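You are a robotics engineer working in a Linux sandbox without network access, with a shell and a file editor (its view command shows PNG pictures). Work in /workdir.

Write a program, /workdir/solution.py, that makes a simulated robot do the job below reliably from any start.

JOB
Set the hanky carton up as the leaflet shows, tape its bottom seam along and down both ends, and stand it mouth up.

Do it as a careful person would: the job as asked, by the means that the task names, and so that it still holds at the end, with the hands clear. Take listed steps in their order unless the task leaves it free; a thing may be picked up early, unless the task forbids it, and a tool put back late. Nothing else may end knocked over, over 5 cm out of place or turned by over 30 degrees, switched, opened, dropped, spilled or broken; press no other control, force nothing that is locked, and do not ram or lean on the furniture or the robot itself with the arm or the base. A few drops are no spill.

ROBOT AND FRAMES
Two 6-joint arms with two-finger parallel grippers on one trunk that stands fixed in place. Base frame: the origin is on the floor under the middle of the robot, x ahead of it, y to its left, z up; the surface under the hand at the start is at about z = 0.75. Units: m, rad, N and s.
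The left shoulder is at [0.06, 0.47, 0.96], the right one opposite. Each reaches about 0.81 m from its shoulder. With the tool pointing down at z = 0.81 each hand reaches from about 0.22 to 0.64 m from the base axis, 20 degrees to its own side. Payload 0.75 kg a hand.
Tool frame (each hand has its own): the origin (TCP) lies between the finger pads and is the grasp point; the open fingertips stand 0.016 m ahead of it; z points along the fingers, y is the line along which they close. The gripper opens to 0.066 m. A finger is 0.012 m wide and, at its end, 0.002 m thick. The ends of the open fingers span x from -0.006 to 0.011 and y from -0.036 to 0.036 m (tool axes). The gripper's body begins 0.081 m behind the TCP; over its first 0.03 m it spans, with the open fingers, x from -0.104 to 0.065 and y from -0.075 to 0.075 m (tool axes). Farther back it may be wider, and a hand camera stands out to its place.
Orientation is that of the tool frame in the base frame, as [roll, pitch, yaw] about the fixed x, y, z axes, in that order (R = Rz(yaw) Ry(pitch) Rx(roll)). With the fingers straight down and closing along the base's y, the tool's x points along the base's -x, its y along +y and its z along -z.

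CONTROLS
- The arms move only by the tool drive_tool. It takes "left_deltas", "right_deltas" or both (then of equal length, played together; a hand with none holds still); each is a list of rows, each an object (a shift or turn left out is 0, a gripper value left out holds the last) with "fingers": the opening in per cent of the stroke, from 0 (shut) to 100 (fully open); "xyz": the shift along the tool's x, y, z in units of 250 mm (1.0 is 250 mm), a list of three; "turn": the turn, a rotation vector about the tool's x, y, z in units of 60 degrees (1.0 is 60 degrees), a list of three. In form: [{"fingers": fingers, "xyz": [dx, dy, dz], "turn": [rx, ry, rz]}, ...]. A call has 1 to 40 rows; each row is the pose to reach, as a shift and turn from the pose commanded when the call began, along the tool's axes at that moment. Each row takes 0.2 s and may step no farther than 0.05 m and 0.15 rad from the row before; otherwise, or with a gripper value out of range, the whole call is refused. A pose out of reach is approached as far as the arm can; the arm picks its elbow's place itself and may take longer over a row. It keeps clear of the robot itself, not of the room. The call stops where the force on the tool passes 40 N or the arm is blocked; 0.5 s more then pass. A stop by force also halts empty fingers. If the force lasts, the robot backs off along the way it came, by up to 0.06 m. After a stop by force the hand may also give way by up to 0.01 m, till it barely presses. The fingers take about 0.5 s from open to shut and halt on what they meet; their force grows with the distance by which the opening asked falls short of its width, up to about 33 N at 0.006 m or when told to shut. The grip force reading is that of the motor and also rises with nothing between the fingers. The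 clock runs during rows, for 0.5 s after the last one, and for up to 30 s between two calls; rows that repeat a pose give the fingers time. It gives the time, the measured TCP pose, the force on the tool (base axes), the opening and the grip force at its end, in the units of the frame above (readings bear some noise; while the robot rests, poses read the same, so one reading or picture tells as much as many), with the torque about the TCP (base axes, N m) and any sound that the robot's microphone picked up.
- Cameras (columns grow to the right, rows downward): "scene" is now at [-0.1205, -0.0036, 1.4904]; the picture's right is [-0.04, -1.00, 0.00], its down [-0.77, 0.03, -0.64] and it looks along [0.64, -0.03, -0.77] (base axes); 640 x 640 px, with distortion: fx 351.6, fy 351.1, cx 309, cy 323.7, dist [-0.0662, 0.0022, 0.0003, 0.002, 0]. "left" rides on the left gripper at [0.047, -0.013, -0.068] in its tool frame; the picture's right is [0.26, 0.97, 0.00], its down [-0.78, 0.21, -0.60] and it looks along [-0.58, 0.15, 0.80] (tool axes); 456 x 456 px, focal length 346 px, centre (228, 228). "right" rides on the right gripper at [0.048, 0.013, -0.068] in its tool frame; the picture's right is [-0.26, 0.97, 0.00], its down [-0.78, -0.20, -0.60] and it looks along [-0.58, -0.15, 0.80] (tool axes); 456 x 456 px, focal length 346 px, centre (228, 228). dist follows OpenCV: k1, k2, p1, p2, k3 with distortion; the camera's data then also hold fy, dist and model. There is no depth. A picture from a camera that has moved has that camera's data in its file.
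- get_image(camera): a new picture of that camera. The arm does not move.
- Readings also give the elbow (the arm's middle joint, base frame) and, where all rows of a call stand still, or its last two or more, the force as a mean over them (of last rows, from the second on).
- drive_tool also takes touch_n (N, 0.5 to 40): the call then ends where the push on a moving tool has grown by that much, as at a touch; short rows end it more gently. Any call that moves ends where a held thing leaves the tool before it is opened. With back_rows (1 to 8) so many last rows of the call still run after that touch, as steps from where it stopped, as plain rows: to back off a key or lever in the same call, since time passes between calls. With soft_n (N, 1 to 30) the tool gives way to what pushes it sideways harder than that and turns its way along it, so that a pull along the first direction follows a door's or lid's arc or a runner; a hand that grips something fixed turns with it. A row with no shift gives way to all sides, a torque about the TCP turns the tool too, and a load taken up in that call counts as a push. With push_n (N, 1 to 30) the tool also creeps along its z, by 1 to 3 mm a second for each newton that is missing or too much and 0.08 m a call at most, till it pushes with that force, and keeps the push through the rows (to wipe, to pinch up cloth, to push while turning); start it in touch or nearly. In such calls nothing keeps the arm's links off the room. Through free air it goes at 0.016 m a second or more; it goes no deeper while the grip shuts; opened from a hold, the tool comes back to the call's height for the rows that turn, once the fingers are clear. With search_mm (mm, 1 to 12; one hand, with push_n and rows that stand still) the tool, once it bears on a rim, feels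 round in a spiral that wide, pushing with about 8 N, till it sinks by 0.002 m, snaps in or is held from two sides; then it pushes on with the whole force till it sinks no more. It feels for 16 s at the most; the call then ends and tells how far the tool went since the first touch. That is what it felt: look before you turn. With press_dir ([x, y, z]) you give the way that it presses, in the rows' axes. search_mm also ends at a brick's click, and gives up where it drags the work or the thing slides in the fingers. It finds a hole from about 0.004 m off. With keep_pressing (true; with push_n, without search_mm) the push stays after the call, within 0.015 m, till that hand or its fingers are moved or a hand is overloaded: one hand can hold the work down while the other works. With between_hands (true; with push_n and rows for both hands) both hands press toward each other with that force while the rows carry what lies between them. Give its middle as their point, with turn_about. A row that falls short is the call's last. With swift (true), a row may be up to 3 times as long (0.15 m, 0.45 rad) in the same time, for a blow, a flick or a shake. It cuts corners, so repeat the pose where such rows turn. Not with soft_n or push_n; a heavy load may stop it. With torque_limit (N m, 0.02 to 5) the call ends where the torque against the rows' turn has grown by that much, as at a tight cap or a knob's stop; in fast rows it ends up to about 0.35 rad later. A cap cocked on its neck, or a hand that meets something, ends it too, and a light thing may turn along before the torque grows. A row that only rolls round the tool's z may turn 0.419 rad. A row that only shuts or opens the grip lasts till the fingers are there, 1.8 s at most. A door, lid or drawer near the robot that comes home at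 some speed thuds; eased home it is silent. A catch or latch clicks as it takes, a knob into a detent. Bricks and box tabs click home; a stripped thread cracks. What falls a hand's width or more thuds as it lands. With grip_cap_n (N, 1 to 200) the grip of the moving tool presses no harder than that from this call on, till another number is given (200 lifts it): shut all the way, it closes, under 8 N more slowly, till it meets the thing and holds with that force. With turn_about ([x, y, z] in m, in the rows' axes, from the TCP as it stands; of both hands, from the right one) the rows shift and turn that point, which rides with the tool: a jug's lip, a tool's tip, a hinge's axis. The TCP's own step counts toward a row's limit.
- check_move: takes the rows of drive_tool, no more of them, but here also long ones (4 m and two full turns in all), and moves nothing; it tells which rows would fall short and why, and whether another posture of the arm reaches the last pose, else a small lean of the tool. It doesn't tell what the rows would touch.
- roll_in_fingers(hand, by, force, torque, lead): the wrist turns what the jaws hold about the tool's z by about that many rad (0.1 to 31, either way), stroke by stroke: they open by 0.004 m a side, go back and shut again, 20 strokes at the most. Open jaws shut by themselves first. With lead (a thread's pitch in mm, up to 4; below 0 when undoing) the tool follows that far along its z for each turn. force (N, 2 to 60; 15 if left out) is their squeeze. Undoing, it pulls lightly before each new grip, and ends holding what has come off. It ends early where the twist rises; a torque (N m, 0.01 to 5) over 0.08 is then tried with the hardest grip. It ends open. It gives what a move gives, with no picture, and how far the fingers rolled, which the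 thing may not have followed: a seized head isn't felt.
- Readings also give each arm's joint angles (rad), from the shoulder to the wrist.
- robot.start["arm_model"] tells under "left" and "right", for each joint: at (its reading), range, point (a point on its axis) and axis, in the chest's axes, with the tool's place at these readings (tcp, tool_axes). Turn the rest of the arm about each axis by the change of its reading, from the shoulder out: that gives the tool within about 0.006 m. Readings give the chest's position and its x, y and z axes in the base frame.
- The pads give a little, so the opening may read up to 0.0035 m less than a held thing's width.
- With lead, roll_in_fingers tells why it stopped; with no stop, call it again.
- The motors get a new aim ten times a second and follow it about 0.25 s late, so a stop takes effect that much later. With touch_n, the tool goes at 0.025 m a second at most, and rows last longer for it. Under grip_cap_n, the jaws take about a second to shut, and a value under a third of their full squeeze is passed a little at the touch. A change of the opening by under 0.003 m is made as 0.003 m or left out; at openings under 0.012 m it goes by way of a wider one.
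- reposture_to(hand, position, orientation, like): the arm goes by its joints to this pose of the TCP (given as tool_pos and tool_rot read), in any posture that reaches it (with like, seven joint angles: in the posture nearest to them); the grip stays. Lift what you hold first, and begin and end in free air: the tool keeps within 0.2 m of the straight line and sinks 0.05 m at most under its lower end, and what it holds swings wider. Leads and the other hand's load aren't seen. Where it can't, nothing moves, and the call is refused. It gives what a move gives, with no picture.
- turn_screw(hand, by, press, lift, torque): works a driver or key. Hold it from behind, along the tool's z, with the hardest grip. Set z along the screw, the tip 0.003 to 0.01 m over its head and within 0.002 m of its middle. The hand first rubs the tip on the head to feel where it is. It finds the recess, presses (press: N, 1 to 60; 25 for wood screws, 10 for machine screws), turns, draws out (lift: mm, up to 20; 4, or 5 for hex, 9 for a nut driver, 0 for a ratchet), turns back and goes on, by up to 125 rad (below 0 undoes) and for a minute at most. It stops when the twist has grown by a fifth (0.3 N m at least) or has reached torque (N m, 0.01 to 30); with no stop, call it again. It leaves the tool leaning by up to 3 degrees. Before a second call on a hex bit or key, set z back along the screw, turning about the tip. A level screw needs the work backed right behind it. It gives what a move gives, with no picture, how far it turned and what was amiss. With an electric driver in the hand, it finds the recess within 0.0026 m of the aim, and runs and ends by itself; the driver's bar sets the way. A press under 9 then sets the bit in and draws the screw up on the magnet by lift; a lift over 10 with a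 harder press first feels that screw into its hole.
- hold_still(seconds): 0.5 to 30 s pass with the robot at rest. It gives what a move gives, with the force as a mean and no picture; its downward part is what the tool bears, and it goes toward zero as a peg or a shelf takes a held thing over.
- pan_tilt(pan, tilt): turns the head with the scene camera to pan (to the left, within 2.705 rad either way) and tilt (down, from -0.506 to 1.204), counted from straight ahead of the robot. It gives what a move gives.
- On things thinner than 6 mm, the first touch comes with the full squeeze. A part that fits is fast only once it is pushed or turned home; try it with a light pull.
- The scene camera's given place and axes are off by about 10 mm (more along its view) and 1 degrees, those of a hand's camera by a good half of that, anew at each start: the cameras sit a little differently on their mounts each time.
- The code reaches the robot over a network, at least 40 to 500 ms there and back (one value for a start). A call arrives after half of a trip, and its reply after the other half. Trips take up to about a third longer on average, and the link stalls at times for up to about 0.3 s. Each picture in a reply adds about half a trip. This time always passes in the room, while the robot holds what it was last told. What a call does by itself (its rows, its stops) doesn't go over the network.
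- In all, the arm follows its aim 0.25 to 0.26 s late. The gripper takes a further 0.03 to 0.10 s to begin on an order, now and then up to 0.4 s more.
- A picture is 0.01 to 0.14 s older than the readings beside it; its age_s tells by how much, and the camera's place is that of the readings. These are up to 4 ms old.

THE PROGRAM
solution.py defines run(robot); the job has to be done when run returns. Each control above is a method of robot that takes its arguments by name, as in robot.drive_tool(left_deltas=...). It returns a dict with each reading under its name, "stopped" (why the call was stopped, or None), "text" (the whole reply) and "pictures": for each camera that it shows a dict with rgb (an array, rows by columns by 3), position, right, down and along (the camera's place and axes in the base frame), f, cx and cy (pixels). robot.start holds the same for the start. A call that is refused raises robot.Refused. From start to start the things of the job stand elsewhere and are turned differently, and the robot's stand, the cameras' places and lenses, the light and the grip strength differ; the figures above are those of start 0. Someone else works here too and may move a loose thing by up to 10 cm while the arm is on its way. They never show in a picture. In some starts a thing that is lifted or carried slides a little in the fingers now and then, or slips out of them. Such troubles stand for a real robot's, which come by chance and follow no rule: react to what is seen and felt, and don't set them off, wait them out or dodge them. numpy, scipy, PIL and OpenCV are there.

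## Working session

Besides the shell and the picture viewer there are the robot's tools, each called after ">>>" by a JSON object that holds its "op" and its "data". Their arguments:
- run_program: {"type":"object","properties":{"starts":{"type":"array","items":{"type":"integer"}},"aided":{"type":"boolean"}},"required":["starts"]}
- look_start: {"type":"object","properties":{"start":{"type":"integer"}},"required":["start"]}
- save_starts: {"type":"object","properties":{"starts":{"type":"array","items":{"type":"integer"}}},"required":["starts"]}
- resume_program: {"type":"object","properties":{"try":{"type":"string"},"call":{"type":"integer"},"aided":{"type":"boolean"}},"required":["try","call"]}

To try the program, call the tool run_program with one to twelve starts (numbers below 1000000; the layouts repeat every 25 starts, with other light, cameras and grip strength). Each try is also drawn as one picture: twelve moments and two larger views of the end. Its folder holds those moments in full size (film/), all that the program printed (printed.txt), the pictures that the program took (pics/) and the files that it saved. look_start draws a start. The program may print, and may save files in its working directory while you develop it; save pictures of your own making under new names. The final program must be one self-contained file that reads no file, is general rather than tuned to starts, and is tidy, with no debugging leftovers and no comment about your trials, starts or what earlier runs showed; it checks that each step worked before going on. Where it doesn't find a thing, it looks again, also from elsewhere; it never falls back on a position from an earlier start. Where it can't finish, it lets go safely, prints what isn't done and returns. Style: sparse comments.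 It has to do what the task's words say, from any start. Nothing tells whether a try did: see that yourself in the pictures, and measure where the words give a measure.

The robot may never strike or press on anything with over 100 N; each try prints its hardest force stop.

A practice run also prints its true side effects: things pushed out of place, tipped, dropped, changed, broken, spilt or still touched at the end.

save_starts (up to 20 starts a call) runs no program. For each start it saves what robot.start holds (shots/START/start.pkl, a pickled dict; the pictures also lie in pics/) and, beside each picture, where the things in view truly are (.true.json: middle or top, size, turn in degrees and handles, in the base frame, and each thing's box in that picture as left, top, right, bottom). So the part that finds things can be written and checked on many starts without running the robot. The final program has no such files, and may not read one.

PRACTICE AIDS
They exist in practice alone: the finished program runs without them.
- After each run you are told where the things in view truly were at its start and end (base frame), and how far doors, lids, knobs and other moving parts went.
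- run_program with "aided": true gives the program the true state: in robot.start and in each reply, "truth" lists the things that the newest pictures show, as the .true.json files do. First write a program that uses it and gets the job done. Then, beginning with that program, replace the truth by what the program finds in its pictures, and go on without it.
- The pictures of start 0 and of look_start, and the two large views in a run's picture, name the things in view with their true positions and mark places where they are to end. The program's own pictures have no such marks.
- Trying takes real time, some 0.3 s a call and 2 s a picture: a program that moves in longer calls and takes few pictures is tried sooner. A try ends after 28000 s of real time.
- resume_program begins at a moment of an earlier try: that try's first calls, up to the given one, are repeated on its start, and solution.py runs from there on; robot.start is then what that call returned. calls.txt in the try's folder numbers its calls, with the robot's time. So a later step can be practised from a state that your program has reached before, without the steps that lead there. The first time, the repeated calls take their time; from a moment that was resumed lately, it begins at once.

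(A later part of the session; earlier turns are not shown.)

```bash
cd /workdir && cat f/60_tape.py
```

```text
# ---------------------------------------------------------------- taping

ROLLER, ROLLER_R = np.array([0.1055, -0.06, 0]), 0.012
HANDLE = np.array([-0.078, -0.026, -0.006])
END = LONG / 2 + 0.003 + ROLLER_R
GRASP, CARRIED = (frame([np.sin(tilt), 0, -np.cos(tilt)], X) for tilt in rad([27, 30]))
HELD = -HANDLE @ CARRIED, CARRIED.T


def gun_axes(lean, travel):
    """The gun upright on its roller, its handle leaning ahead by so many degrees."""
    return frame(np.cross(Z, travel), -travel * np.sin(rad(lean)) - Z * np.cos(rad(lean)))


def skew(origin, G):
    """The lying gun's angle to the arm; at zero the wrist would come to the end of its roll."""
    return wrap(azimuth(G[:, 0]) - azimuth(origin + G @ HANDLE - SHOULDER['right']))


def handle_pose(origin, G, up, grasp=CARRIED):
    angle = skew(origin, G)
    return origin + G @ HANDLE + up * Z, rot(Z * np.copysign(max(rad(9) - abs(angle), 0), angle)) @ G @ grasp


def gun_gap(origin, G, centre, u):
    """The room between the lying gun and the flat carton."""
    points = (origin - centre + np.array([[0, 0, 0], [-0.19, -0.026, 0], ROLLER]) @ G.T) @ np.c_[u, np.cross(Z, u)]
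    return min(norm(np.maximum(np.abs(points) - [SPAN / 2, HIGH / 2 + FLAP], 0), axis=1) - [0.053, 0.015, 0.015])


def over_gun(rig, origin, G):
    p, R = handle_pose(origin, G, 0.14)
    rig.swing({'right': (p, R)}, via={'right': [np.r_[p[:2], np.clip(rig.aim['right'][0][2], p[2], 1.0)]]})


def take_gun(rig, origin, G):
    rig.move({'right': handle_pose(origin, G, 0.042, GRASP)}, OPEN, step=0.025, passes=1)
    if not rig.lower('right', handle_pose(origin, G, 0, GRASP)) or not 0.017 < rig.grip('right', 0) < 0.028:
        raise Trouble("the tape gun's handle was missed")
    rig.load['right'] = (3.0, HELD[0], HELD[0] + HELD[1] @ ROLLER)


def lay_gun(rig, origin, G):
    rig.move({'right': handle_pose(origin, G, 0.045)}, step=0.02, passes=1)
    rig.lower('right', handle_pose(origin, G, 0.002))
    rig.load['right'] = EMPTY
    rig.grip('right', OPEN)
    rig.move({'right': handle_pose(origin, G, 0.14)}, step=0.02)
    rig.park('right')


def off_box(pose, carton):
    """The room between a hand and the carton."""
    d = (pose[0] - carton.place + (HULL[:, None] + HULL) @ pose[1].T / 2) @ np.array([carton.u, np.cross(Z, carton.u), Z]).T
    return (np.abs(d) - [LONG / 2, SHORT / 2 + 0.01, 0 if carton.rest == 'lying' else LID - TABLE + 0.05]).max(2).min()


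def handy(origin, G, carton):
    """Whether the gun lies so that it can be taken for taping."""
    poses = [handle_pose(origin, G, up, GRASP) for up in (0, 0.14)]
    flat = G[2, 2] > 0 and origin[2] < GUN_HEIGHT + 0.01
    return flat and abs(skew(origin, G)) < rad(70) and all(reachable({'right': p}, 0.004, -0.01) and off_box(p, carton) > 0 for p in poses)


def end_grasp(origin, G, carton):
    """The best grasp near the end of the handle, however the gun lies; None if there is none."""
    grasps = []
    for along, tilt, lean, yaw in itertools.product((0.155, 0.135), (0, 14, -14, 28, -28), (0, 15, -15, 28, -28), (0, 13, -13)):
        R = rot(G[:, 0] * rad(lean)) @ rot(G[:, 1] * rad(tilt)) @ rot(Z * rad(yaw)) @ frame(-Z, np.cross(Z, G[:, 1]))
        p = origin + G @ [-along, HANDLE[1], 0]
        p[2] = max(p[2] - 0.004, TABLE + TIP + 0.003 + 0.03 * abs(R[2, 1]))
        poses = [(p, R), (p + 0.05 * Z - 0.04 * R[:, 2], R)]
        if all(reachable({'right': pose}, 0.006) and posture('right', pose, 1)[4] > 0.2 for pose in poses):
            grasps.append((abs(tilt) / 40 + (abs(lean) + abs(yaw)) / 20 - 20 * along - 90 * min(off_box((p, R), carton), 0.025), along, poses))
    return min(grasps, key=lambda grasp: grasp[0])[1:] if grasps else None


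def pull_gun(rig, origin, goal):
    """Fingertips pressed on the roll draw the gun toward the goal."""
    top, shift = np.r_[origin[:2], GUN_HEIGHT + 0.027], (goal - origin) * min(0.12 / norm(goal - origin), 1)
    if not reachable({'right': finger_on('right', top)}, 0.004):
        raise Trouble('the tape gun lies out of reach')
    rig.swing({'right': finger_on('right', top + 0.06 * Z)}, 0.02, {'right': [top + 0.15 * Z + shift / 2]})
    for tip in (top, top + shift):
        rig.move({'right': finger_on('right', tip)}, step=0.008, push={'right': -6 * Z})
    rig.move({'right': rig.by('right', 0.08 * Z)}, step=0.015)
    rig.park('right')


def hang_and_lay(rig, length, inward, origin, G):
    """Lifts the lightly held gun so that it hangs, turns it, and lays it down nose first with its right side up."""
    p, ahead = rig.aim['right'][0], G[:, 0]
    nose = origin + G @ [ROLLER[0] + ROLLER_R, HANDLE[1], -0.004]

    def pose(slope, tilt, up=0):
        return nose + up * Z + length * (Z * np.sin(rad(slope)) - ahead * np.cos(rad(slope))), frame(ahead * np.tan(rad(tilt)) - Z, -ahead)

    rig.move({'right': rig.by('right', 0.1 * Z + inward / 2)}, step=0.012)
    rig.swing({'right': pose(55, 0, 0.09)}, via={'right': [p + 0.3 * Z + inward]})
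    rig.wait(2)
    rig.grip('right', 0, grip_cap_n=200)
    rig.move({'right': pose(55, 35, 0.05)}, step=0.01)
    rig.move({'right': [pose(slope, 0.6 * slope) for slope in (55, 42, 28, 16)]}, step=0.012)
    rig.lower('right', pose(4, 2))


def tip_over(rig, inward):
    p, R = rig.by('right', inward + 0.015 * Z)
    axis = unit(np.cross(R[:, 1], Z))
    rig.move({'right': [(p, R), (p, rot(axis * np.copysign(rad(45), axis[0])) @ R)]}, step=0.012)


def right_gun(rig, along, poses, rest):
    """A raised handle that is wide in the fingers tells that the gun stands on edge."""
    (grasp, above), home = poses, (SHOULDER['right'] - poses[0][0]) * [1, 1, 0]
    inward = unit(home) * np.clip(norm(home) - 0.42, 0, 0.08)
    rig.swing({'right': above}, OPEN, {'right': [above[0] + 0.12 * Z]})
    rig.move({'right': above}, passes=1)
    rig.lower('right', grasp)
    try:
        width = rig.grip('right', 0, grip_cap_n=10)
        if not 0.015 < width < 0.04:
            raise Trouble("the tape gun's handle was missed")
        if width > 0.03 and grasp[0][2] > GUN_HEIGHT + 0.012:
            tip_over(rig, inward)
        else:
            hang_and_lay(rig, along + ROLLER[0] + ROLLER_R, inward, *rest)
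    finally:
        rig.grip('right', OPEN, grip_cap_n=200)
    rig.move({'right': rig.by('right', 0.08 * Z - 0.06 * rig.aim['right'][1][:, 2])}, step=0.02)
    rig.park('right')


def lean_on(rig, pose, force):
    push = force / 4
    for _ in range(4):
        rig.move({'left': pose}, step=0.012, push={'left': -push * Z})
        miss = force - rig.force('left')[2]
        if abs(miss) < 3:
            break
        push = np.clip(push + miss / 2.5, 0.5, force)


def hold_lid(rig, place, u, check):
    R = frame(u * np.cos(rad(42)) - Z * np.sin(rad(42)), -Z)
    tip = np.r_[(place - 0.035 * u)[:2], LID]
    rig.swing({'left': tool(tip + 0.075 * Z, R)}, OPEN)
    check()
    rig.move({'left': tool(tip + 0.07 * Z, R)}, passes=1)
    lean_on(rig, tool(tip + 0.005 * Z, R), 21)


def hold_side(rig, place, u):
    """Holds the lid beside the seam, out of the gun's way."""
    v = np.cross(Z, u)
    R = frame(rot(Z * rad(30)) @ -v - Z * np.tan(rad(34)), -Z)
    tip = np.r_[(place - 0.015 * u + 0.03 * v)[:2], LID]
    rig.swing({'left': tool(tip + 0.035 * Z, R)}, 0, {'left': [tip + 0.06 * Z + 0.08 * v - 0.06 * u]})
    lean_on(rig, tool(tip + 0.007 * Z, R), 15)


def lift_off(rig, away):
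    rig.move({'left': rig.aim['left']})
    rig.move({'left': [rig.by('left', 0.025 * Z), rig.by('left', 0.05 * Z + away)]}, step=0.025)


def on_seam(place, u, held, along, up, lean):
    """The tool pose that puts the roller's axle so far along the seam from its middle, and so far above the lid."""
    R = gun_axes(lean, -u) @ held[1].T
    return np.r_[place[:2], LID + up] - along * u - R @ (held[0] + held[1] @ ROLLER), R


def raise_gun(rig, place, u):
    rig.move({'right': rig.by('right', (0.14 if rig.aim['right'][0][1] < place[1] - 0.22 else 0.26) * Z)}, step=0.02)
    pose = on_seam(place, u, HELD, -END - 0.03, 0.03, -35)
    rig.swing({'right': pose}, via={'right': [pose[0] + 0.04 * u - 0.03 * np.cross(Z, u)]})


class Roller:
    """The tape gun's roller on the carton. A stop is a place along the seam, a height and a lean."""

    def __init__(self, rig, place, u, held):
        self.rig, self.seam = rig, (place, u, held)
        self.hold, self.felt, self.spot, self.laid = rig.push['left'], np.zeros(3), None, None

    def reaches(self, stop):
        return reachable({'right': on_seam(*self.seam, *stop)}, 0.006)

    def move(self, stop, force=0 * Z, brace=None, step=0.006, passes=0):
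        rig, (p, R) = self.rig, on_seam(*self.seam, *stop)
        ways, push = {'right': (p + self.felt, R)}, {'right': force}
        if brace is not None:
            ways['left'], push['left'] = rig.aim['left'], self.hold - brace * force
        rig.heard.clear()
        rig.move(ways, step=step, passes=passes, push=push)
        self.spot = np.clip(stop[:2], [ROLLER_R - END, -HIGH], [END - ROLLER_R, 0])
        if 'rip' in rig.heard:
            self.laid = self.spot

    def press(self, stop, normal, force, follow=0.008, **options):
        """Also shifts later stops to where the card is felt."""
        self.move(stop, -force * normal, **options)
        lag = self.rig.pose('right')[0] - self.rig.aim['right'][0]
        if norm(lag) > 0.024:
            raise Trouble('the tape gun left the carton')
        self.gap = -lag @ normal
        self.felt = np.clip(self.felt - np.clip(0.8 * self.gap, -0.3 * follow, follow) * normal, -0.018, 0.018)

    def run(self, stops, normal, force, **options):
        """Tape is heard to run every 2 cm; where it stays silent for longer, the roller rubs on with more force."""
        ahead = np.array([normal[2], normal @ self.seam[1], 0])
        for stop in stops:
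            for k in range(7):
                self.press(stop + 0.003 * (k % 2) * ahead, normal, force, **options)
                if 'snap' in self.rig.heard:
                    raise Trouble('the tape parted')
                if self.laid is not None and norm(self.spot - self.laid) < 0.0205:
                    break
                force = min(force + 0.8, 9.5)
            if self.laid is None:
                raise Trouble('the tape does not stick')
        return force


def tape(rig, place, u, held):
    """Up the right end, along the seam and down the left end, where tilting the gun cuts the tape."""
    roller, before = Roller(rig, place, u, held), (-END - 0.02, -0.052, -48)
    if not roller.reaches(before):
        raise Trouble('the tape gun has turned in the hand')
    steep = next((lean for lean in (-60, -56, -52) if roller.reaches((-END - 0.006, -0.052, lean))), -48)
    roller.move(before, step=0.02, passes=1)
    roller.move((-END, -0.052, steep), -2 * u, 0.6)
    force = roller.run([(-END, up, steep) for up in (-0.052, -0.039, -0.026)] + [(-END, -0.013, steep / 2 - 23)], u, 5, brace=0.6)
    roller.run([(-END, -0.001, -44)], u, min(force, 5.5), brace=0.6, follow=0)
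    roller.move((0.003 - END, 0.009, -38), -2 * u, 0.3)
    roller.move((0.014 - END, 0.016, -30), -u, 0)
    roller.move((0.027 - END, 0.014, -22))
    roller.run([(a, ROLLER_R, lean) for a, lean in ((-0.092, -18), (-0.071, -12), (-0.05, -7))], Z, 5.2, follow=0.003)
    lift_off(rig, 0.13 * np.cross(Z, u) - 0.12 * u)
    roller.felt[:2] /= 2
    roller.run([(a, ROLLER_R, 3 + 200 * a) for a in np.linspace(-0.028, 0.081, 6)], Z, 5.2, follow=0.002)
    roller.run([(0.101, ROLLER_R, 24)], Z, 4.5, follow=0)
    roller.move((0.101, ROLLER_R, 32), -1.5 * Z)
    roller.move((0.101, ROLLER_R, 54), -1.5 * Z, step=0.015)
    hold_side(rig, place, u)
    for stop, force in (((END - 0.002, 0.011, 58), 1), ((END + 0.007, 0, 66), 0), ((END + 0.005, -0.011, 74), 0)):
        roller.move(stop, -force * Z)
    for _ in range(4):
        roller.run([(END, -0.011, 74)], -u, 5.5, step=0.002)
        if roller.gap < 0.003:
            break
    roller.run([(END, up, 74) for up in (-0.022, -0.033, -0.044, -0.055)], -u, 6.5)
    for lean, force in ((64, 5.5), (55, 5), (48, 4.5), (42, 4), (36, 4), (31, 4)):
        roller.press((END, -0.055, lean), -u, force, follow=0.003, step=0.008)
        if 'snap' in rig.heard:
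            break
    roller.move((END + 0.03, -0.05, lean))
    roller.move((END + 0.05, 0.01, lean))
    lift_off(rig, 0.04 * Y)
    rig.park('left')
    rig.move({'right': [rig.by('right', 0.03 * Z - 0.04 * Y), rig.by('right', 0.06 * Z - 0.2 * Y + 0.06 * X)]}, step=0.012)
```

```bash
cd /workdir && cat f/80_job.py
```

```text
# ---------------------------------------------------------------- the job

def withdraw(rig, *hands):
    """Lets go, backs off along the fingers and parks, as far as each is possible."""
    rig.relax(*hands)
    rig.load.update({h: EMPTY for h in hands})
    with contextlib.suppress(Trouble):
        rig.move({h: rig.aim[h] for h in hands}, {h: min(rig.width(h) + 0.03, OPEN) for h in hands})
        rig.move({h: rig.by(h, 0.03 * Z - 0.05 * rig.aim[h][1][:, 2]) for h in hands}, step=0.015)
    with contextlib.suppress(Trouble):
        rig.park(*hands)
        for h in hands:
            rig.reposture(h, PARKED)


def stands_at(carton, place, u):
    return norm(carton.place - place) < 0.04 and norm(carton.u - u) < 0.22


class Job:
    def __init__(self, rig):
        self.rig, self.eyes = rig, Eyes(rig)
        edge = self.front = self.eyes.table_edge()
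        self.turning, opening, folding, self.end = (np.array([max(least, edge + depth), y, TABLE]) for depth, least, y in (
            (0.13, 0.36, 0), (0.15, 0.435, 0.01), (0.097, 0.4, 0), (0.12, 0.42, 0.03)))
        self.opening, self.folding = (opening, -Y), (folding, heading(rad(-92)))
        bearing = np.arccos((max(0.395, edge + 0.1) - SHOULDER['right'][0]) / 0.502)
        self.taping = np.r_[SHOULDER['right'][:2], TABLE] + 0.502 * heading(bearing), heading(bearing - rad(89))
        self.spare = np.array([edge + 0.2, -0.45, GUN_HEIGHT]), rot(Z * rad(20))
        self.carton = self.home = self.rest = None
        self.opened = self.creased = self.taped = self.hemmed_in = False
        self.strips = 0

    def check(self, carton):
        return lambda: self.eyes.confirm_carton(carton)

    def handy_gun(self):
        """Where the gun lies, after it has been laid right if it lay awkwardly; after a miss it is first drawn clear."""
        rest = self.rest or self.spare
        for _ in range(5):
            pose = self.eyes.gun()
            if handy(*pose, self.carton):
                return pose
            grasp = None if self.hemmed_in else end_grasp(*pose, self.carton)
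            self.hemmed_in = bool(grasp)
            if grasp:
                right_gun(self.rig, *grasp, rest)
                self.hemmed_in = False
            else:
                pull_gun(self.rig, pose[0], rest[0])
        raise Trouble('the tape gun does not come to lie right')

    def grasp_gun(self):
        pose = self.handy_gun()
        over_gun(self.rig, *pose)
        self.eyes.confirm_gun(*pose)
        self.home, self.rest = self.home or pose, self.rest or pose
        take_gun(self.rig, *pose)
        return pose

    def shift_gun(self, origin, G):
        rig, self.rest = self.rig, (origin, G)
        if skew(*self.grasp_gun()) * skew(origin, G) < 0:
            rig.move({'right': rig.by('right', 0.14 * Z)}, step=0.02)
            over_gun(rig, origin, G)
        else:
            rig.move({'right': rig.by('right', 0.045 * Z)}, step=0.015)
        lay_gun(rig, origin, G)

    def clear_gun(self, flat):
        """Lays the gun aside, out of the hands' way."""
        origin, G = self.eyes.gun()
        for y in np.arange(-0.4, -0.52, -0.015):
            aside = np.array([min(origin[0], 0.52), y, origin[2]])
            turned = rot(Z * (azimuth(aside - SHOULDER['right']) + np.copysign(rad(20), skew(origin, G))))
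            if gun_gap(aside, turned, flat.place, flat.u) > 0.03:
                break
        self.shift_gun(aside, turned)

    def return_gun(self):
        for _ in range(3):
            origin, G = self.eyes.gun()
            if norm(origin - self.home[0] + (G - self.home[1]) @ HANDLE) < 0.022 and abs(rvec(G @ self.home[1].T)[2]) < 0.35:
                return
            self.shift_gun(*self.home)
        raise Trouble('the tape gun is not back in its place')

    def drag(self, flat):
        drag_flat(self.rig, flat.place, flat.u, self.turning, self.front, self.check(flat))
        self.rig.park(*HANDS)

    def open(self, flat):
        self.opened = True
        open_tube(self.rig, (flat.place, flat.u), self.opening, self.check(flat))
        self.rig.park(*HANDS)

    def stand(self, tube):
        stand_up(self.rig, tube.place + (SHORT / 2 + 0.003) * Z, tube.u, *self.folding, self.check(tube))
        let_go(self.rig, 'right', -Y)

    def slide(self, box):
        goal = self.taping if self.creased else self.folding
        self.rig.park('right')
        hold_back(self.rig, 'left', box.place, box.u, self.check(box))
        carry(self.rig, 'left', (box.place, box.u), goal)
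        let_go(self.rig, 'left', goal[1])

    def fold_left(self, box):
        hold_short(self.rig, 'right', box.place, box.u, self.check(box))
        box = self.eyes.again(box)
        fold_first(self.rig, box.place, box.u)
        let_go(self.rig, 'right', box.u)

    def fold_right(self, box):
        hold_back(self.rig, 'left', box.place, box.u, self.check(box))
        fold_second(self.rig, box.place, box.u)
        let_go(self.rig, 'left', box.u)

    def crease(self, box):
        crease_shorts(self.rig, box.place, box.u, self.check(box))
        self.creased = True

    def fold_longs(self, box):
        fold_long(self.rig, box.place, box.u, box.flaps, self.check(box))

    def shift(self, box):
        beside_corners(self.rig, box.place, box.u)
        self.eyes.confirm_carton(box)
        lift_box(self.rig, (box.place, diagonal(box.u)), (self.taping[0], diagonal(self.taping[1])), False)

    def tape_seam(self, box):
        rig, eyes = self.rig, self.eyes
        rig.park('right')
        hold_lid(rig, box.place, box.u, self.check(box))
        box = eyes.carton(CLOSED, FOLDED)
        if min(box.flaps) < 75 and not self.strips:
            raise Trouble('the long flaps are not held shut')
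        self.grasp_gun()
        raise_gun(rig, box.place, box.u)
        held = eyes.held_gun()
        self.strips += 1
        tape(rig, box.place, box.u, held)
        self.taped = True
        over_gun(rig, *self.rest)
        lay_gun(rig, *self.rest)

    def inspect(self, sound):
        if not sound and self.strips < 3:
            self.taped = False
            raise Trouble('the tape does not run along the seam and down both ends')
        if not sound:
            print('Not done: the tape does not run along the whole seam and down both ends.')

    def flip(self, box):
        eyes, place, u = self.eyes, box.place, box.u
        self.inspect(eyes.seam_is_taped(place, u) and eyes.tail_is_long('scene', place, -u))
        beside_corners(self.rig, place, u)
        eyes.confirm_carton(box)
        self.inspect(eyes.tail_is_long('right', place, u))
        lift_box(self.rig, (place, diagonal(u)), (self.end, heading(rad(-84))), True)

    def next_step(self, carton):
        """What the carton needs next, and the shapes to look for after that."""
        front, right, back, left = carton.flaps
        same = carton.rest, 88, tuple(carton.flaps)
        if carton.rest == 'lying':
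            if carton.shear > 20:
                return self.stand, STANDING, TUBE
            origin, G = self.eyes.gun()
            if origin[1] > self.taping[0][1] - 0.235:
                return self.clear_gun, FLAT
            free = gun_gap(origin, G, carton.place, carton.u) > 0.068 and can_open(carton.place, carton.u, self.front)
            return (self.open, TUBE, FLAT) if free else (self.drag, FLAT)
        if self.taped:
            return self.flip, UPRIGHT, CLOSED
        if self.strips or min(front, back) > 24:
            return (self.tape_seam, CLOSED) if stands_at(carton, *self.taping) else (self.shift, same)
        if not stands_at(carton, *(self.taping if self.creased else self.folding)):
            return self.slide, same
        if self.creased:
            return self.fold_longs, FOLDED
        return (self.fold_left, ONE_IN) if left < 30 else (self.fold_right, TWO_IN) if right < 30 else (self.crease, CREASED)

    def recover(self):
        """Gets both hands clear; a gun that is still held goes back to where it lay."""
        rig = self.rig
        for _ in range(3):
            if rig.load['right'] is EMPTY or rig.width('right') < 0.012:
                break
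            rig.relax('right')
            with contextlib.suppress(Trouble):
                rig.move({'right': rig.by('right', 0.05 * Z + 0.07 * unit(SHOULDER['right'] - rig.aim['right'][0]))}, step=0.012)
                withdraw(rig, 'left')
                p, R = rig.aim['right']
                rig.move({'right': (np.array([p[0], min(p[1], -0.2), max(p[2], 1.08)]), R)}, step=0.012)
                over_gun(rig, *self.rest)
                lay_gun(rig, *self.rest)
        withdraw(rig, *HANDS)

    def work(self):
        """Looks at the carton and does what it needs next, until it stands mouth up."""
        shapes, tries = self.possible(), collections.Counter()
        while True:
            try:
                carton = self.carton = self.eyes.carton(*shapes)
                if carton.rest == 'mouth up':
                    return self.return_gun()
                step, *shapes = self.next_step(carton)
                tries[step] += 1
                if tries[step] > 7:
                    break
                step(carton)
            except Trouble as trouble:
                tries['again'] += 1
                if tries['again'] > 12:
                    raise
                print(f'Looking again, since {trouble}.')
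                self.recover()
                shapes = self.possible()
        raise Trouble('a step does not have its effect')

    def possible(self):
        if self.taped:
            return CLOSED, UPRIGHT
        return (FOLDED, CREASED, CLOSED) if self.creased else SHAPES[:5] if self.opened else (FLAT,)


def run(robot):
    rig, job = Rig(robot), None
    try:
        rig.calibrate()
        job = Job(rig)
        job.work()
        print('The carton is set up, taped and stands mouth up.')
    except Trouble as trouble:
        print(f'Not done: the carton is not taped and stood mouth up with the gun put back, since {trouble}.')
        if job is None:
            return withdraw(rig, *HANDS)
        job.recover()
        if job.home:
            with contextlib.suppress(Trouble):
                job.return_gun()
            job.recover()
```

```bash
cd /workdir && cat f/00_head.py f/10_rig.py
```

```text
"""Opens a flat carton, folds its bottom shut, tapes the seam and both ends, and stands it mouth up."""
import collections
import contextlib
import itertools
import re

import cv2
import numpy as np
from scipy.ndimage import map_coordinates, maximum_filter
from scipy.optimize import minimize
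from scipy.sparse import coo_matrix
from scipy.sparse.csgraph import connected_components
from scipy.spatial.transform import Rotation

X, Y, Z = np.eye(3)
HANDS = ('left', 'right')
SIDE = {'left': -1, 'right': 1}
TABLE = 0.75
OPEN = 0.066
TIP = 0.016
LONG, SHORT, HIGH, FLAP = 0.21, 0.14, 0.11, 0.07
LID = TABLE + FLAP + HIGH + 0.003
FLAT_TOP = TABLE + 0.0115
SHOULDER = {'left': np.array([0.06, 0.47, 0.96]), 'right': np.array([0.06, -0.47, 0.96])}
LIMITS = np.array([[-3.05, 3.05], [-1.81, 1.22], [0.2, 3.1], [-3.05, 3.05], [-1.83, 2.19], [-3.05, 3.05]])
CHAIN = ((2, (0, 0, 0)), (1, (0.06, 0, 0.3)), (1, (0, 0, 0.2)), (2, (0, 0, 0.1)), (1, (0, 0, 0.105)), (2, (0, 0, 0.095)))
STIFFNESS = np.array([80, 110, 110, 52, 100, 11])
FRICTION = np.radians([0.1, 0.75, 0.4, 0.22, 0.25, 0.25])
FIRST_SAG, FULL_SAG = np.radians([[0, -0.37, -0.12, 0, 0, 0], [0, -0.8, -0.36, 0, 0, 0]])
rad = np.radians
norm = np.linalg.norm


class Trouble(Exception):
    pass


class OutOfReach(Trouble):
    pass


# ---------------------------------------------------------------- geometry

def unit(v):
    return np.asarray(v, float) / norm(v)


def rot(v):
    return cv2.Rodrigues(np.array(v, float))[0]


def rvec(R):
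    return Rotation.from_matrix(R).as_rotvec()


def wrap(a):
    return (a + np.pi) % (2 * np.pi) - np.pi


def heading(a):
    return np.array([np.cos(a), np.sin(a), 0])


def azimuth(v):
    return np.arctan2(v[1], v[0])


def frame(z, x):
    z = unit(z)
    x = unit(x - z * (z @ x))
    return np.array([x, np.cross(z, x), z]).T


def block(*ranges):
    return np.array(list(itertools.product(*ranges)))


def tool(tip, R, point=(0, 0, TIP)):
    return tip - R @ point, R


def stands(old, new, n):
    """Steps from one stand to another; a stand is a middle and a level axis."""
    turn = wrap(azimuth(new[1]) - azimuth(old[1]))
    return [(old[0] + t * (new[0] - old[0]), rot(Z * turn * t) @ old[1]) for t in np.linspace(0, 1, n + 1)[1:]]


def fk(hand, q):
    p, R, points, axes = SHOULDER[hand], np.eye(3), [], []
    for (axis, link), angle in zip(CHAIN, q):
        a = Z * SIDE[hand] if axis == 2 else Y
        points.append(p)
        axes.append(R @ a)
        R = R @ rot(a * angle)
        p = p + R @ link
    return p, R, np.c_[np.cross(axes, p - np.array(points)), axes].T


def postures(hand, p, R):
    """Both wrist solutions for a tool pose, and the reach that is left."""
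    s, upper, crook = SIDE[hand], np.hypot(0.06, 0.3), np.arctan2(0.06, 0.3)
    w = p - 0.2 * R[:, 2] - SHOULDER[hand]
    bend = np.arccos(np.clip((w @ w - upper ** 2 - 0.09) / (0.6 * upper), -1, 1))
    waist = azimuth(w)
    lift = np.arctan2(np.hypot(w[0], w[1]), w[2]) - np.arctan2(0.3 * np.sin(bend), upper + 0.3 * np.cos(bend)) - crook
    M = (rot(Z * waist) @ rot(Y * (lift + bend + crook))).T @ R
    a, b, c = s * np.arctan2(M[1, 2], M[0, 2]), np.arccos(np.clip(M[2, 2], -1, 1)), s * np.arctan2(M[2, 1], -M[2, 0])
    arm = [s * waist, lift, bend + crook]
    return np.array([arm + [a, b, c], arm + [wrap(a + np.pi), -b, wrap(c + np.pi)]]), upper + 0.3 - norm(w)


def ik(hand, p, R, near):
    return min(postures(hand, p, R)[0], key=lambda q: np.abs(wrap(q - near))[3:] @ [3, 1, 1])


def allowed(q, margin=0.08):
    return np.all(q > LIMITS[:, 0] + margin) and np.all(q < LIMITS[:, 1] - margin)


def posture(hand, pose, bend):
    """The joints for a pose, with the wrist bent to the given side if its range allows."""
    return max(postures(hand, *pose)[0], key=lambda q: 2 * allowed(q, 0.03) + (bend * q[4] > 0))


def between(a, b, step=0.04, turn=0.12, n=None):
    shift, spin = b[0] - a[0], rvec(b[1] @ a[1].T)
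    n = n or int(max(1, np.ceil(norm(shift) / step), np.ceil(norm(spin) / turn)))
    return [(a[0] + shift * k / n, rot(spin * k / n) @ a[1]) for k in range(1, n + 1)]


# ---------------------------------------------------------------- cameras

class View:
    """A picture with its camera; R's columns are right, down and along."""

    def __init__(self, data, name, q=None):
        self.name, self.q, self.rgb = name, q, np.asarray(data['rgb'], np.uint8)
        self.K = np.array([[data['f'], 0, data['cx'] - 0.5], [0, data.get('fy', data['f']), data['cy'] - 0.5], [0, 0, 1]])
        self.dist = np.array(data.get('dist', np.zeros(5)), float)
        self.p = self.told_p = np.array(data['position'], float)
        self.R = self.told_R = Rotation.from_matrix(np.array([data[k] for k in ('right', 'down', 'along')]).T).as_matrix()

    def correct(self, error):
        p, R = self.told_p, self.told_R
        if self.q is not None:
            p0, R0, _ = fk(self.name, self.q)
            p1, R1, _ = fk(self.name, self.q + error[6:])
            p, R = p1 + R1 @ R0.T @ (p - p0), R1 @ R0.T @ R
        self.p, self.R = p + R @ error[:3], R @ rot(error[3:6])
        return self

    def local_rays(self, uv):
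        xy = cv2.undistortPoints(np.array(uv, float).reshape(-1, 1, 2), self.K, self.dist)[:, 0]
        rays = np.c_[xy, np.ones(len(xy))]
        return rays / norm(rays, axis=1, keepdims=True)

    def project(self, points):
        d = (np.asarray(points) - self.p) @ self.R
        depth = np.maximum(d[..., 2], 0.4 * norm(d, axis=-1))
        x, y = d[..., 0] / depth, d[..., 1] / depth
        k1, k2, p1, p2, k3 = self.dist
        r = x * x + y * y
        s = 1 + r * (k1 + r * (k2 + r * k3))
        x, y = x * s + 2 * p1 * x * y + p2 * (r + 2 * x * x), y * s + p1 * (r + 2 * y * y) + 2 * p2 * x * y
        uv = np.stack([self.K[0, 0] * x + self.K[0, 2], self.K[1, 1] * y + self.K[1, 2]], -1)
        return np.where((depth == d[..., 2])[..., None], uv, -1e4)


def finger_mask(views):
    """True where a hand's own open fingers don't hide the room."""
    bright = np.percentile([v.rgb.max(2) for v in views], 75, axis=0)
    return cv2.erode((bright > 0.62 * np.median(bright)).astype(np.uint8), np.ones((15, 15)))


def features(view, mask):
    grey = cv2.GaussianBlur(cv2.cvtColor(view.rgb, cv2.COLOR_RGB2GRAY), (0, 0), 0.6)
    grey = np.clip(grey * (200 / np.percentile(grey, 95)), 0, 255).astype(np.uint8)
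    points, codes = cv2.SIFT_create(1500, contrastThreshold=0.015).detectAndCompute(grey, mask)
    if len(points) < 2:
        return np.zeros((0, 3)), None
    return view.local_rays(np.array([k.pt for k in points]) - 0.25), np.sqrt(codes / codes.sum(1, keepdims=True))


def tracks(views):
    """Spots seen in several views: for each sighting its view, its spot and its ray."""
    masks = {h: finger_mask([v for v in views if v.name == h]) for h in HANDS}
    found = [features(v, masks.get(v.name)) for v in views]
    first = np.cumsum([0] + [len(rays) for rays, _ in found])
    links = [np.zeros((2, 0), int)]
    for i, j in itertools.combinations([k for k, f in enumerate(found) if len(f[0]) > 20], 2):
        likeness = found[i][1] @ found[j][1].T
        second, best = np.sqrt(np.maximum(2 - 2 * np.partition(likeness, -2, axis=1)[:, -2:], 0)).T
        a = np.flatnonzero(best < 0.75 * second)
        b = likeness.argmax(1)[a]
        if len(a) >= 12:
            u, w = found[i][0][a], found[j][0][b]
            _, good = cv2.findEssentialMat(u[:, :2] / u[:, 2:], w[:, :2] / w[:, 2:], np.eye(3), cv2.RANSAC, 0.999, 0.003)
            if good is not None and np.count_nonzero(good) >= 10:
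                links.append(np.array([a + first[i], b + first[j]])[:, good.ravel() > 0])
    links = np.hstack(links)
    spot = connected_components(coo_matrix((np.ones(links.shape[1]), links), (first[-1],) * 2), directed=False)[1]
    view = np.repeat(np.arange(len(views)), np.diff(first))
    _, which, count = np.unique(spot * len(views) + view, return_inverse=True, return_counts=True)
    keep = count[which] == 1
    keep &= np.bincount(spot, keep)[spot] >= 3
    return view[keep], np.unique(spot[keep], return_inverse=True)[1], np.vstack([f[0] for f in found])[keep]


def fit_errors(views):
    """Joint offsets and camera mount errors that make all views agree, and how many sightings of each camera then do."""
    view, spot, local = tracks(views)
    gather = coo_matrix((np.ones(len(spot)), (spot, np.arange(len(spot))))).tocsr()
    mount = [0.005] * 3 + [0.008] * 3
    spread = np.r_[np.tile(mount + [0.025, 0.005, 0.005, 0.06, 0.035, 0.04], 2), [0.01] * 3 + [0.02] * 3]
    split = lambda x: {'left': x[:12], 'right': x[12:24], 'scene': x[24:]}

    def misses(x, weight):
        for v in views:
            v.correct(split(x)[v.name])
        eyes = np.array([v.p for v in views])[view]
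        rays = np.einsum('nij,nj->ni', np.array([v.R for v in views])[view], local)
        M = (np.eye(3) - rays[:, :, None] * rays[:, None]) * weight[:, None, None]
        A = (gather @ M.reshape(-1, 9)).reshape(-1, 3, 3) + 1e-9 * np.eye(3)
        d = np.linalg.solve(A, (gather @ np.einsum('nij,nj->ni', M, eyes))[..., None])[spot, :, 0] - eyes
        far = np.maximum((d * rays).sum(1), 0.01)
        return 350 * np.cross(rays, d) / far[:, None], far, eyes[:, 2] + d[:, 2] - FLAT_TOP

    x, weight = np.zeros(30), np.ones(len(spot))
    for scale in np.maximum(25 * 0.72 ** np.arange(18), 0.6):
        for _ in range(2):
            e, far, height = misses(x, weight)
            trust = (far > 0.08) / (1 + (e ** 2).sum(1) / scale ** 2)
            weight = (trust + 1e-6) / np.maximum(far, 0.08) ** 2
        flat = np.abs(height) < 0.007
        flat = flat * trust / (1 + ((height - np.median(np.r_[0, height[flat]])) / 0.0015) ** 2)
        flat /= flat.sum() + 30
        e, *J = [np.r_[m.ravel(), flat @ z] for m, _, z in (misses(x + d, weight) for d in 1e-6 * np.eye(31, 30, -1))]
        J = (J - e).T / 1e-6
        weighted = J.T * np.r_[np.repeat(trust, 3) / (2 * scale) ** 2, (scale < 3) / 0.0003 ** 2]
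        x = x - np.linalg.solve(weighted @ J + np.diag(spread ** -2), weighted @ e + x / spread ** 2)
    return split(x), collections.Counter(views[k].name for k in view[norm(misses(x, weight)[0], axis=1) < 1])


# ---------------------------------------------------------------- the robot

SURVEY = {'left': [[0.4, 0.3, 1.4, 0.6, 1.4, 0.3], [0.8, -0.1, 2.2, 1.0, 0.5, 0.1], [0.8, -0.4, 2.3, -0.9, 0.4, 0.6],
                   [0.9, 0.1, 1.4, -1.0, 1.6, -0.2], [1.2, -0.1, 2.0, -1.1, 1.2, -0.9], [1.0, 0.0, 1.6, -0.9, 0.9, -1.9],
                   [0.5, -0.8, 2.3, -0.5, 0.4, -2.4], [0.2, 0.0, 1.4, 0.9, 1.7, -0.4]],
          'right': [[1.1, -0.4, 2.2, -0.4, 0.6, 1.4], [0.9, -0.05, 2.1, -0.3, 0.6, 1.0], [1.0, 0.0, 1.8, -1.1, 0.9, -1.9],
                    [0.2, -0.9, 2.4, 0.0, 0.4, -1.6], [0.3, 0.4, 1.3, 0.6, 1.6, -0.6], [0.7, -0.1, 2.3, 2.1, 0.7, -0.8],
                    [0.5, 0.4, 2.0, 2.3, 1.4, -0.4], [0.1, 0.2, 2.5, 2.1, 1.2, 0.4]]}
GAZES = ((-0.1, 0.9), (-0.45, 0.85), (0.25, 0.85))
PARKED = np.array([0.15, -0.05, 1.45, 0.3, 1.5, 0.0])
DECKS = np.array([[0.18, 0.83], [0.205, 0.8]])
HAND_PARTS = [block((-0.003, 0.003), (-0.036, 0.036), (0, TIP)), block((-0.037, 0.022), (-0.076, 0.076), (-0.08, -0.105)),
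              block((-0.115, -0.03), (-0.022, 0.022), (-0.095, -0.145)), block((0.02, 0.062), (-0.026, 0.026), (-0.07, -0.09)),
              block((-0.03, 0.03), (-0.03, 0.03), (-0.1, -0.2))]
HULL = np.vstack(HAND_PARTS)
EMPTY = (0, np.zeros(3), TIP * Z)


def displaced(hand, pose, q, offsets):
    p0, R0, _ = fk(hand, q)
    p1, R1, _ = fk(hand, q + offsets)
    return pose[0] + p1 - p0, R1 @ R0.T @ pose[1]


def joint_step(hand, q, shift, spin):
    J = fk(hand, q)[2] * np.c_[[1, 1, 1, 0.2, 0.2, 0.2]]
    return J.T @ np.linalg.solve(J @ J.T + 3e-4 * np.eye(6), np.r_[shift, 0.2 * spin])


def off_trunk(p, R):
    """The room between a hand and the robot's own base."""
    return ((p + HULL @ R.T)[:, None, [0, 2]] - DECKS).max(2).min()


def reachable(poses, margin=0.012, room=0.004):
    return all(left > margin and any(map(allowed, qs)) and off_trunk(*poses[h]) > room
               for h, (qs, left) in ((h, postures(h, *pose)) for h, pose in poses.items()))


def apart(a, b):
    """The distance between two poses, in rows."""
    return max(norm(b[0] - a[0]) / 0.04, norm(rvec(b[1] @ a[1].T)) / 0.13)


def thinned(hand, path, straight):
    """Tool poses along a fine joint path, one for each row. The rows skip the straight wrist, at which the arm may stall."""
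    poses, rows = [fk(hand, q)[:2] for q in path], [0]
    for k in range(1, len(path) - 1):
        if apart(poses[rows[-1]], poses[k + 1]) > 1 or np.abs(path[k + 1] - path[rows[-1]]).max() > 0.18:
            rows.append(max((j for j in range(rows[-1] + 1, k + 1) if abs(path[j][4] - straight) > 0.05), default=k))
    return [poses[k] for k in rows[1:] + [-1]]


class Rig:
    """Both arms, moved and read in true base coordinates."""

    def __init__(self, robot):
        self.robot, self.reply = robot, robot.start
        self.error = {'left': np.zeros(12), 'right': np.zeros(12), 'scene': np.zeros(6)}
        self.sent, self.sag = {h: self.told(h) for h in HANDS}, {h: FIRST_SAG for h in HANDS}
        self.aim, self.trim, self.push, self.drag = {}, {}, {}, {}
        self.load = {h: EMPTY for h in HANDS}
        self.heard, self.head = [], None
        self.relax(*HANDS)

    def told(self, hand):
        return np.array(self.reply[hand + '_tool_pos']), Rotation.from_euler('xyz', self.reply[hand + '_tool_rot']).as_matrix()

    def told_joints(self, hand):
        return np.delete(self.reply[hand + '_joint angles'], 2)

    def joints(self, hand):
        return self.told_joints(hand) + self.error[hand][6:]

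    def pose(self, hand):
        return displaced(hand, self.told(hand), self.told_joints(hand), self.error[hand][6:])

    def force(self, hand):
        return np.array(self.reply[hand + '_force'])

    def width(self, hand):
        return self.reply[hand + '_width']

    def look(self, camera):
        data = self.robot.get_image(camera=camera)['pictures'][camera]
        return View(data, camera, self.told_joints(camera) if camera in HANDS else None).correct(self.error[camera])

    def gaze(self, pan, tilt):
        if self.head != (pan, tilt):
            self.reply, self.head = self.robot.pan_tilt(pan=pan, tilt=tilt), (pan, tilt)

    def wait(self, seconds):
        self.reply = self.robot.hold_still(seconds=seconds)

    def drive(self, paths, grip=None, push=None, **options):
        """Plays a list of poses for each hand while its push changes to the given force."""
        n, told = max(map(len, paths.values())), {}
        for h, path in paths.items():
            forces = np.linspace(self.push[h], (push or {}).get(h, np.zeros(3)), n + 1)[1:]
            last, told[h], self.push[h] = ik(h, *self.aim[h], self.joints(h)), [self.sent[h]], forces[-1]
            for pose, force in zip(path + path[-1:] * (n - len(path)), forces):
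                q = ik(h, *pose, last)
                self.drag[h] = np.clip(self.drag[h] + wrap(q - last) / 0.006, -1, 1)
                self.trim[h] = self.trim[h] * np.exp(-norm(fk(h, last)[0] - pose[0]) / 0.05)
                weight, middle, nose = self.load[h]
                wrench = np.r_[force + weight * Z, np.cross(pose[1] @ nose, force) + np.cross(pose[1] @ middle, weight * Z)]
                lead = self.trim[h] + self.sag[h] + FRICTION * self.drag[h] + wrench @ fk(h, q)[2] / STIFFNESS
                told[h].append(displaced(h, pose, q, lead - self.error[h][6:]))
                last = q
        rows = {h: [] for h in paths}
        for k in range(n):
            parts = max(len(between(*told[h][k:k + 2], 0.048, 0.145)) for h in paths)
            for h in paths:
                rows[h] += between(*told[h][k:k + 2], n=parts)
        for k in range(0, len(next(iter(rows.values()))), 40):
            self.send({h: r[k:k + 40] for h, r in rows.items()}, grip, options)
        self.aim.update({h: path[-1] for h, path in paths.items()})

    def send(self, rows, grip, options):
        deltas = {}
        for h, poses in rows.items():
            p0, R0 = self.sent[h]
            width = grip.get(h) if isinstance(grip, dict) else grip
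            fingers = {} if width is None else {'fingers': float(np.clip(100 * width / OPEN, 0, 100))}
            deltas[h + '_deltas'] = [{'xyz': ((p - p0) @ R0 / 0.25).tolist(), 'turn': (rvec(R0.T @ R) / rad(60)).tolist(), **fingers}
                                     for p, R in poses]
        self.reply = self.robot.drive_tool(**deltas, **options)
        text = self.reply['text']
        self.heard += re.findall(r'\w+', ' '.join(re.findall('heard: (.*)', text)))
        self.sent.update({h: poses[-1] for h, poses in rows.items()})
        if 'left the tool' in text:
            self.load['right'] = EMPTY
        if self.reply['stopped'] or 'as far as the arm can' in text:
            self.restart(*rows)
            raise Trouble(self.reply['stopped']) if self.reply['stopped'] else OutOfReach('a pose is out of reach')

    def move(self, ways, grip=None, step=0.04, passes=0, **options):
        """Straight moves through the given poses, the hands in step; the soft joints' lag is trimmed out, except along a push."""
        ways = {h: [self.aim[h]] + (w if isinstance(w, list) else [w]) for h, w in ways.items()}
        paths = {h: [] for h in ways}
        for k in range(max(map(len, ways.values())) - 1):
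            legs = {h: (w[min(k, len(w) - 1)], w[min(k + 1, len(w) - 1)]) for h, w in ways.items()}
            n = max(len(between(*leg, step)) for leg in legs.values())
            for h, leg in legs.items():
                paths[h] += between(*leg, n=n)
        for _ in range(passes + 1):
            self.drive(paths, grip, **options)
            worst = 0
            for h in ways:
                (p, R), force = self.pose(h), self.push[h]
                lag = self.aim[h][0] - p
                lag -= force * (lag @ force) / (force @ force + 1e-6)
                change = joint_step(h, self.joints(h), lag, rvec(self.aim[h][1] @ R.T))
                self.drag[h] = np.clip(self.drag[h] + change / 0.01, -1, 1)
                self.trim[h], worst = np.clip(self.trim[h] + 0.7 * change, -0.05, 0.05), max(worst, norm(lag))
            if worst < 0.002:
                break
            paths = {h: [self.aim[h]] for h in ways}

    def lower(self, hand, pose):
        """Goes down to a pose unless something is felt on the way; tells whether it got there."""
        with contextlib.suppress(Trouble):
            self.move({hand: pose}, step=0.008, touch_n=12)
        return self.pose(hand)[0][2] < pose[0][2] + 0.008

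    def by(self, hand, shift):
        return self.aim[hand][0] + shift, self.aim[hand][1]

    def relax(self, *hands):
        for h in hands:
            self.aim[h], self.push[h] = self.pose(h), np.zeros(3)
            self.trim[h], self.drag[h] = np.zeros((2, 6))

    def restart(self, *hands):
        """The commanded pose has become the measured one, which has sagged already."""
        for h in hands:
            self.sent[h], self.sag[h] = self.told(h), FULL_SAG
        self.relax(*hands)

    def grip(self, hand, width, **options):
        self.reply = self.robot.drive_tool(**{hand + '_deltas': [{'fingers': 100 * width / OPEN}]}, **options)
        return self.width(hand)

    def swing(self, goals, grip=None, via=None, bend=1):
        """Free moves to postures or poses: the wrist goes by its joints, the tool along a line through the via points."""
        paths, ends = {}, {}
        for h, goal in goals.items():
            start = ik(h, *self.aim[h], self.joints(h))
            ends[h] = posture(h, goal, bend) if isinstance(goal, tuple) else np.array(goal, float)
            line = np.array([self.aim[h][0], *(via or {}).get(h, []), fk(h, ends[h])[0]])
            gone = np.r_[0, np.cumsum(norm(np.diff(line, axis=0), axis=1) + 1e-6)]
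            q, fine = start, [start]
            for t in np.linspace(0, 1, 161)[1:-1]:
                q = np.r_[q[:3], (start + t * (ends[h] - start))[3:]]
                for _ in range(2):
                    p, _, J = fk(h, q)
                    J = J[:3, :3]
                    q[:3] += J.T @ np.linalg.solve(J @ J.T + 1e-4 * np.eye(3), [np.interp(t * gone[-1], gone, c) for c in line.T] - p)
                fine.append(q)
            paths[h], self.trim[h] = thinned(h, fine + [ends[h]], self.error[h][10]), np.zeros(6)
        for _ in range(2):
            with contextlib.suppress(OutOfReach):
                self.drive(paths, grip)
                break
            for h, path in paths.items():
                paths[h] = path[1 + np.argmin([apart(pose, self.aim[h]) for pose in path]):] or path[-1:]
        for h, q in ends.items():
            p, R = paths[h][-1]
            if np.abs(self.joints(h) - q).max() > 0.6 or norm(self.pose(h)[0] - p) > 0.04 or norm(self.aim[h][0] - p) > 1e-6:
                high = p + np.clip(1.02 - p[2], 0, 0.12) * Z, R
                self.reposture(h, ik(h, *high, q) if reachable({h: high}) else q)
                self.move({h: (p, R)}, grip, step=0.025)

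    def reposture(self, hand, q):
        told = q - self.error[hand][6:]
        p, R, _ = fk(hand, told)
        try:
            self.reply = self.robot.reposture_to(hand=hand, position=p.tolist(), like=np.insert(told, 2, 0).tolist(),
                                                 orientation=Rotation.from_matrix(R).as_euler('xyz').tolist())
        except self.robot.Refused:
            raise OutOfReach('the arm finds no way to a posture')
        self.restart(hand)

    def park(self, *hands):
        self.swing({h: PARKED for h in hands}, via={h: [np.r_[self.aim[h][0][:2], max(1.06, self.aim[h][0][2])]] for h in hands})
        for h in hands:
            if abs(self.pose(h)[0][2] - self.aim[h][0][2]) > 0.0065:
                self.reposture(h, PARKED)

    def calibrate(self):
        """Shows the room to all three cameras until enough of its spots agree."""
        views = []
        for gaze in GAZES:
            self.gaze(*gaze)
            for left, right in zip(*SURVEY.values()):
                self.swing({'left': left, 'right': right}, OPEN)
                views += [self.look(h) for h in HANDS]
            self.park(*HANDS)
            views.append(self.look('scene'))
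            self.error, agree = fit_errors(views)
            self.relax(*HANDS)
            if agree['scene'] > 25 and min(agree[h] for h in HANDS) > 200:
                return
        raise Trouble('the cameras do not agree on where things are')
```

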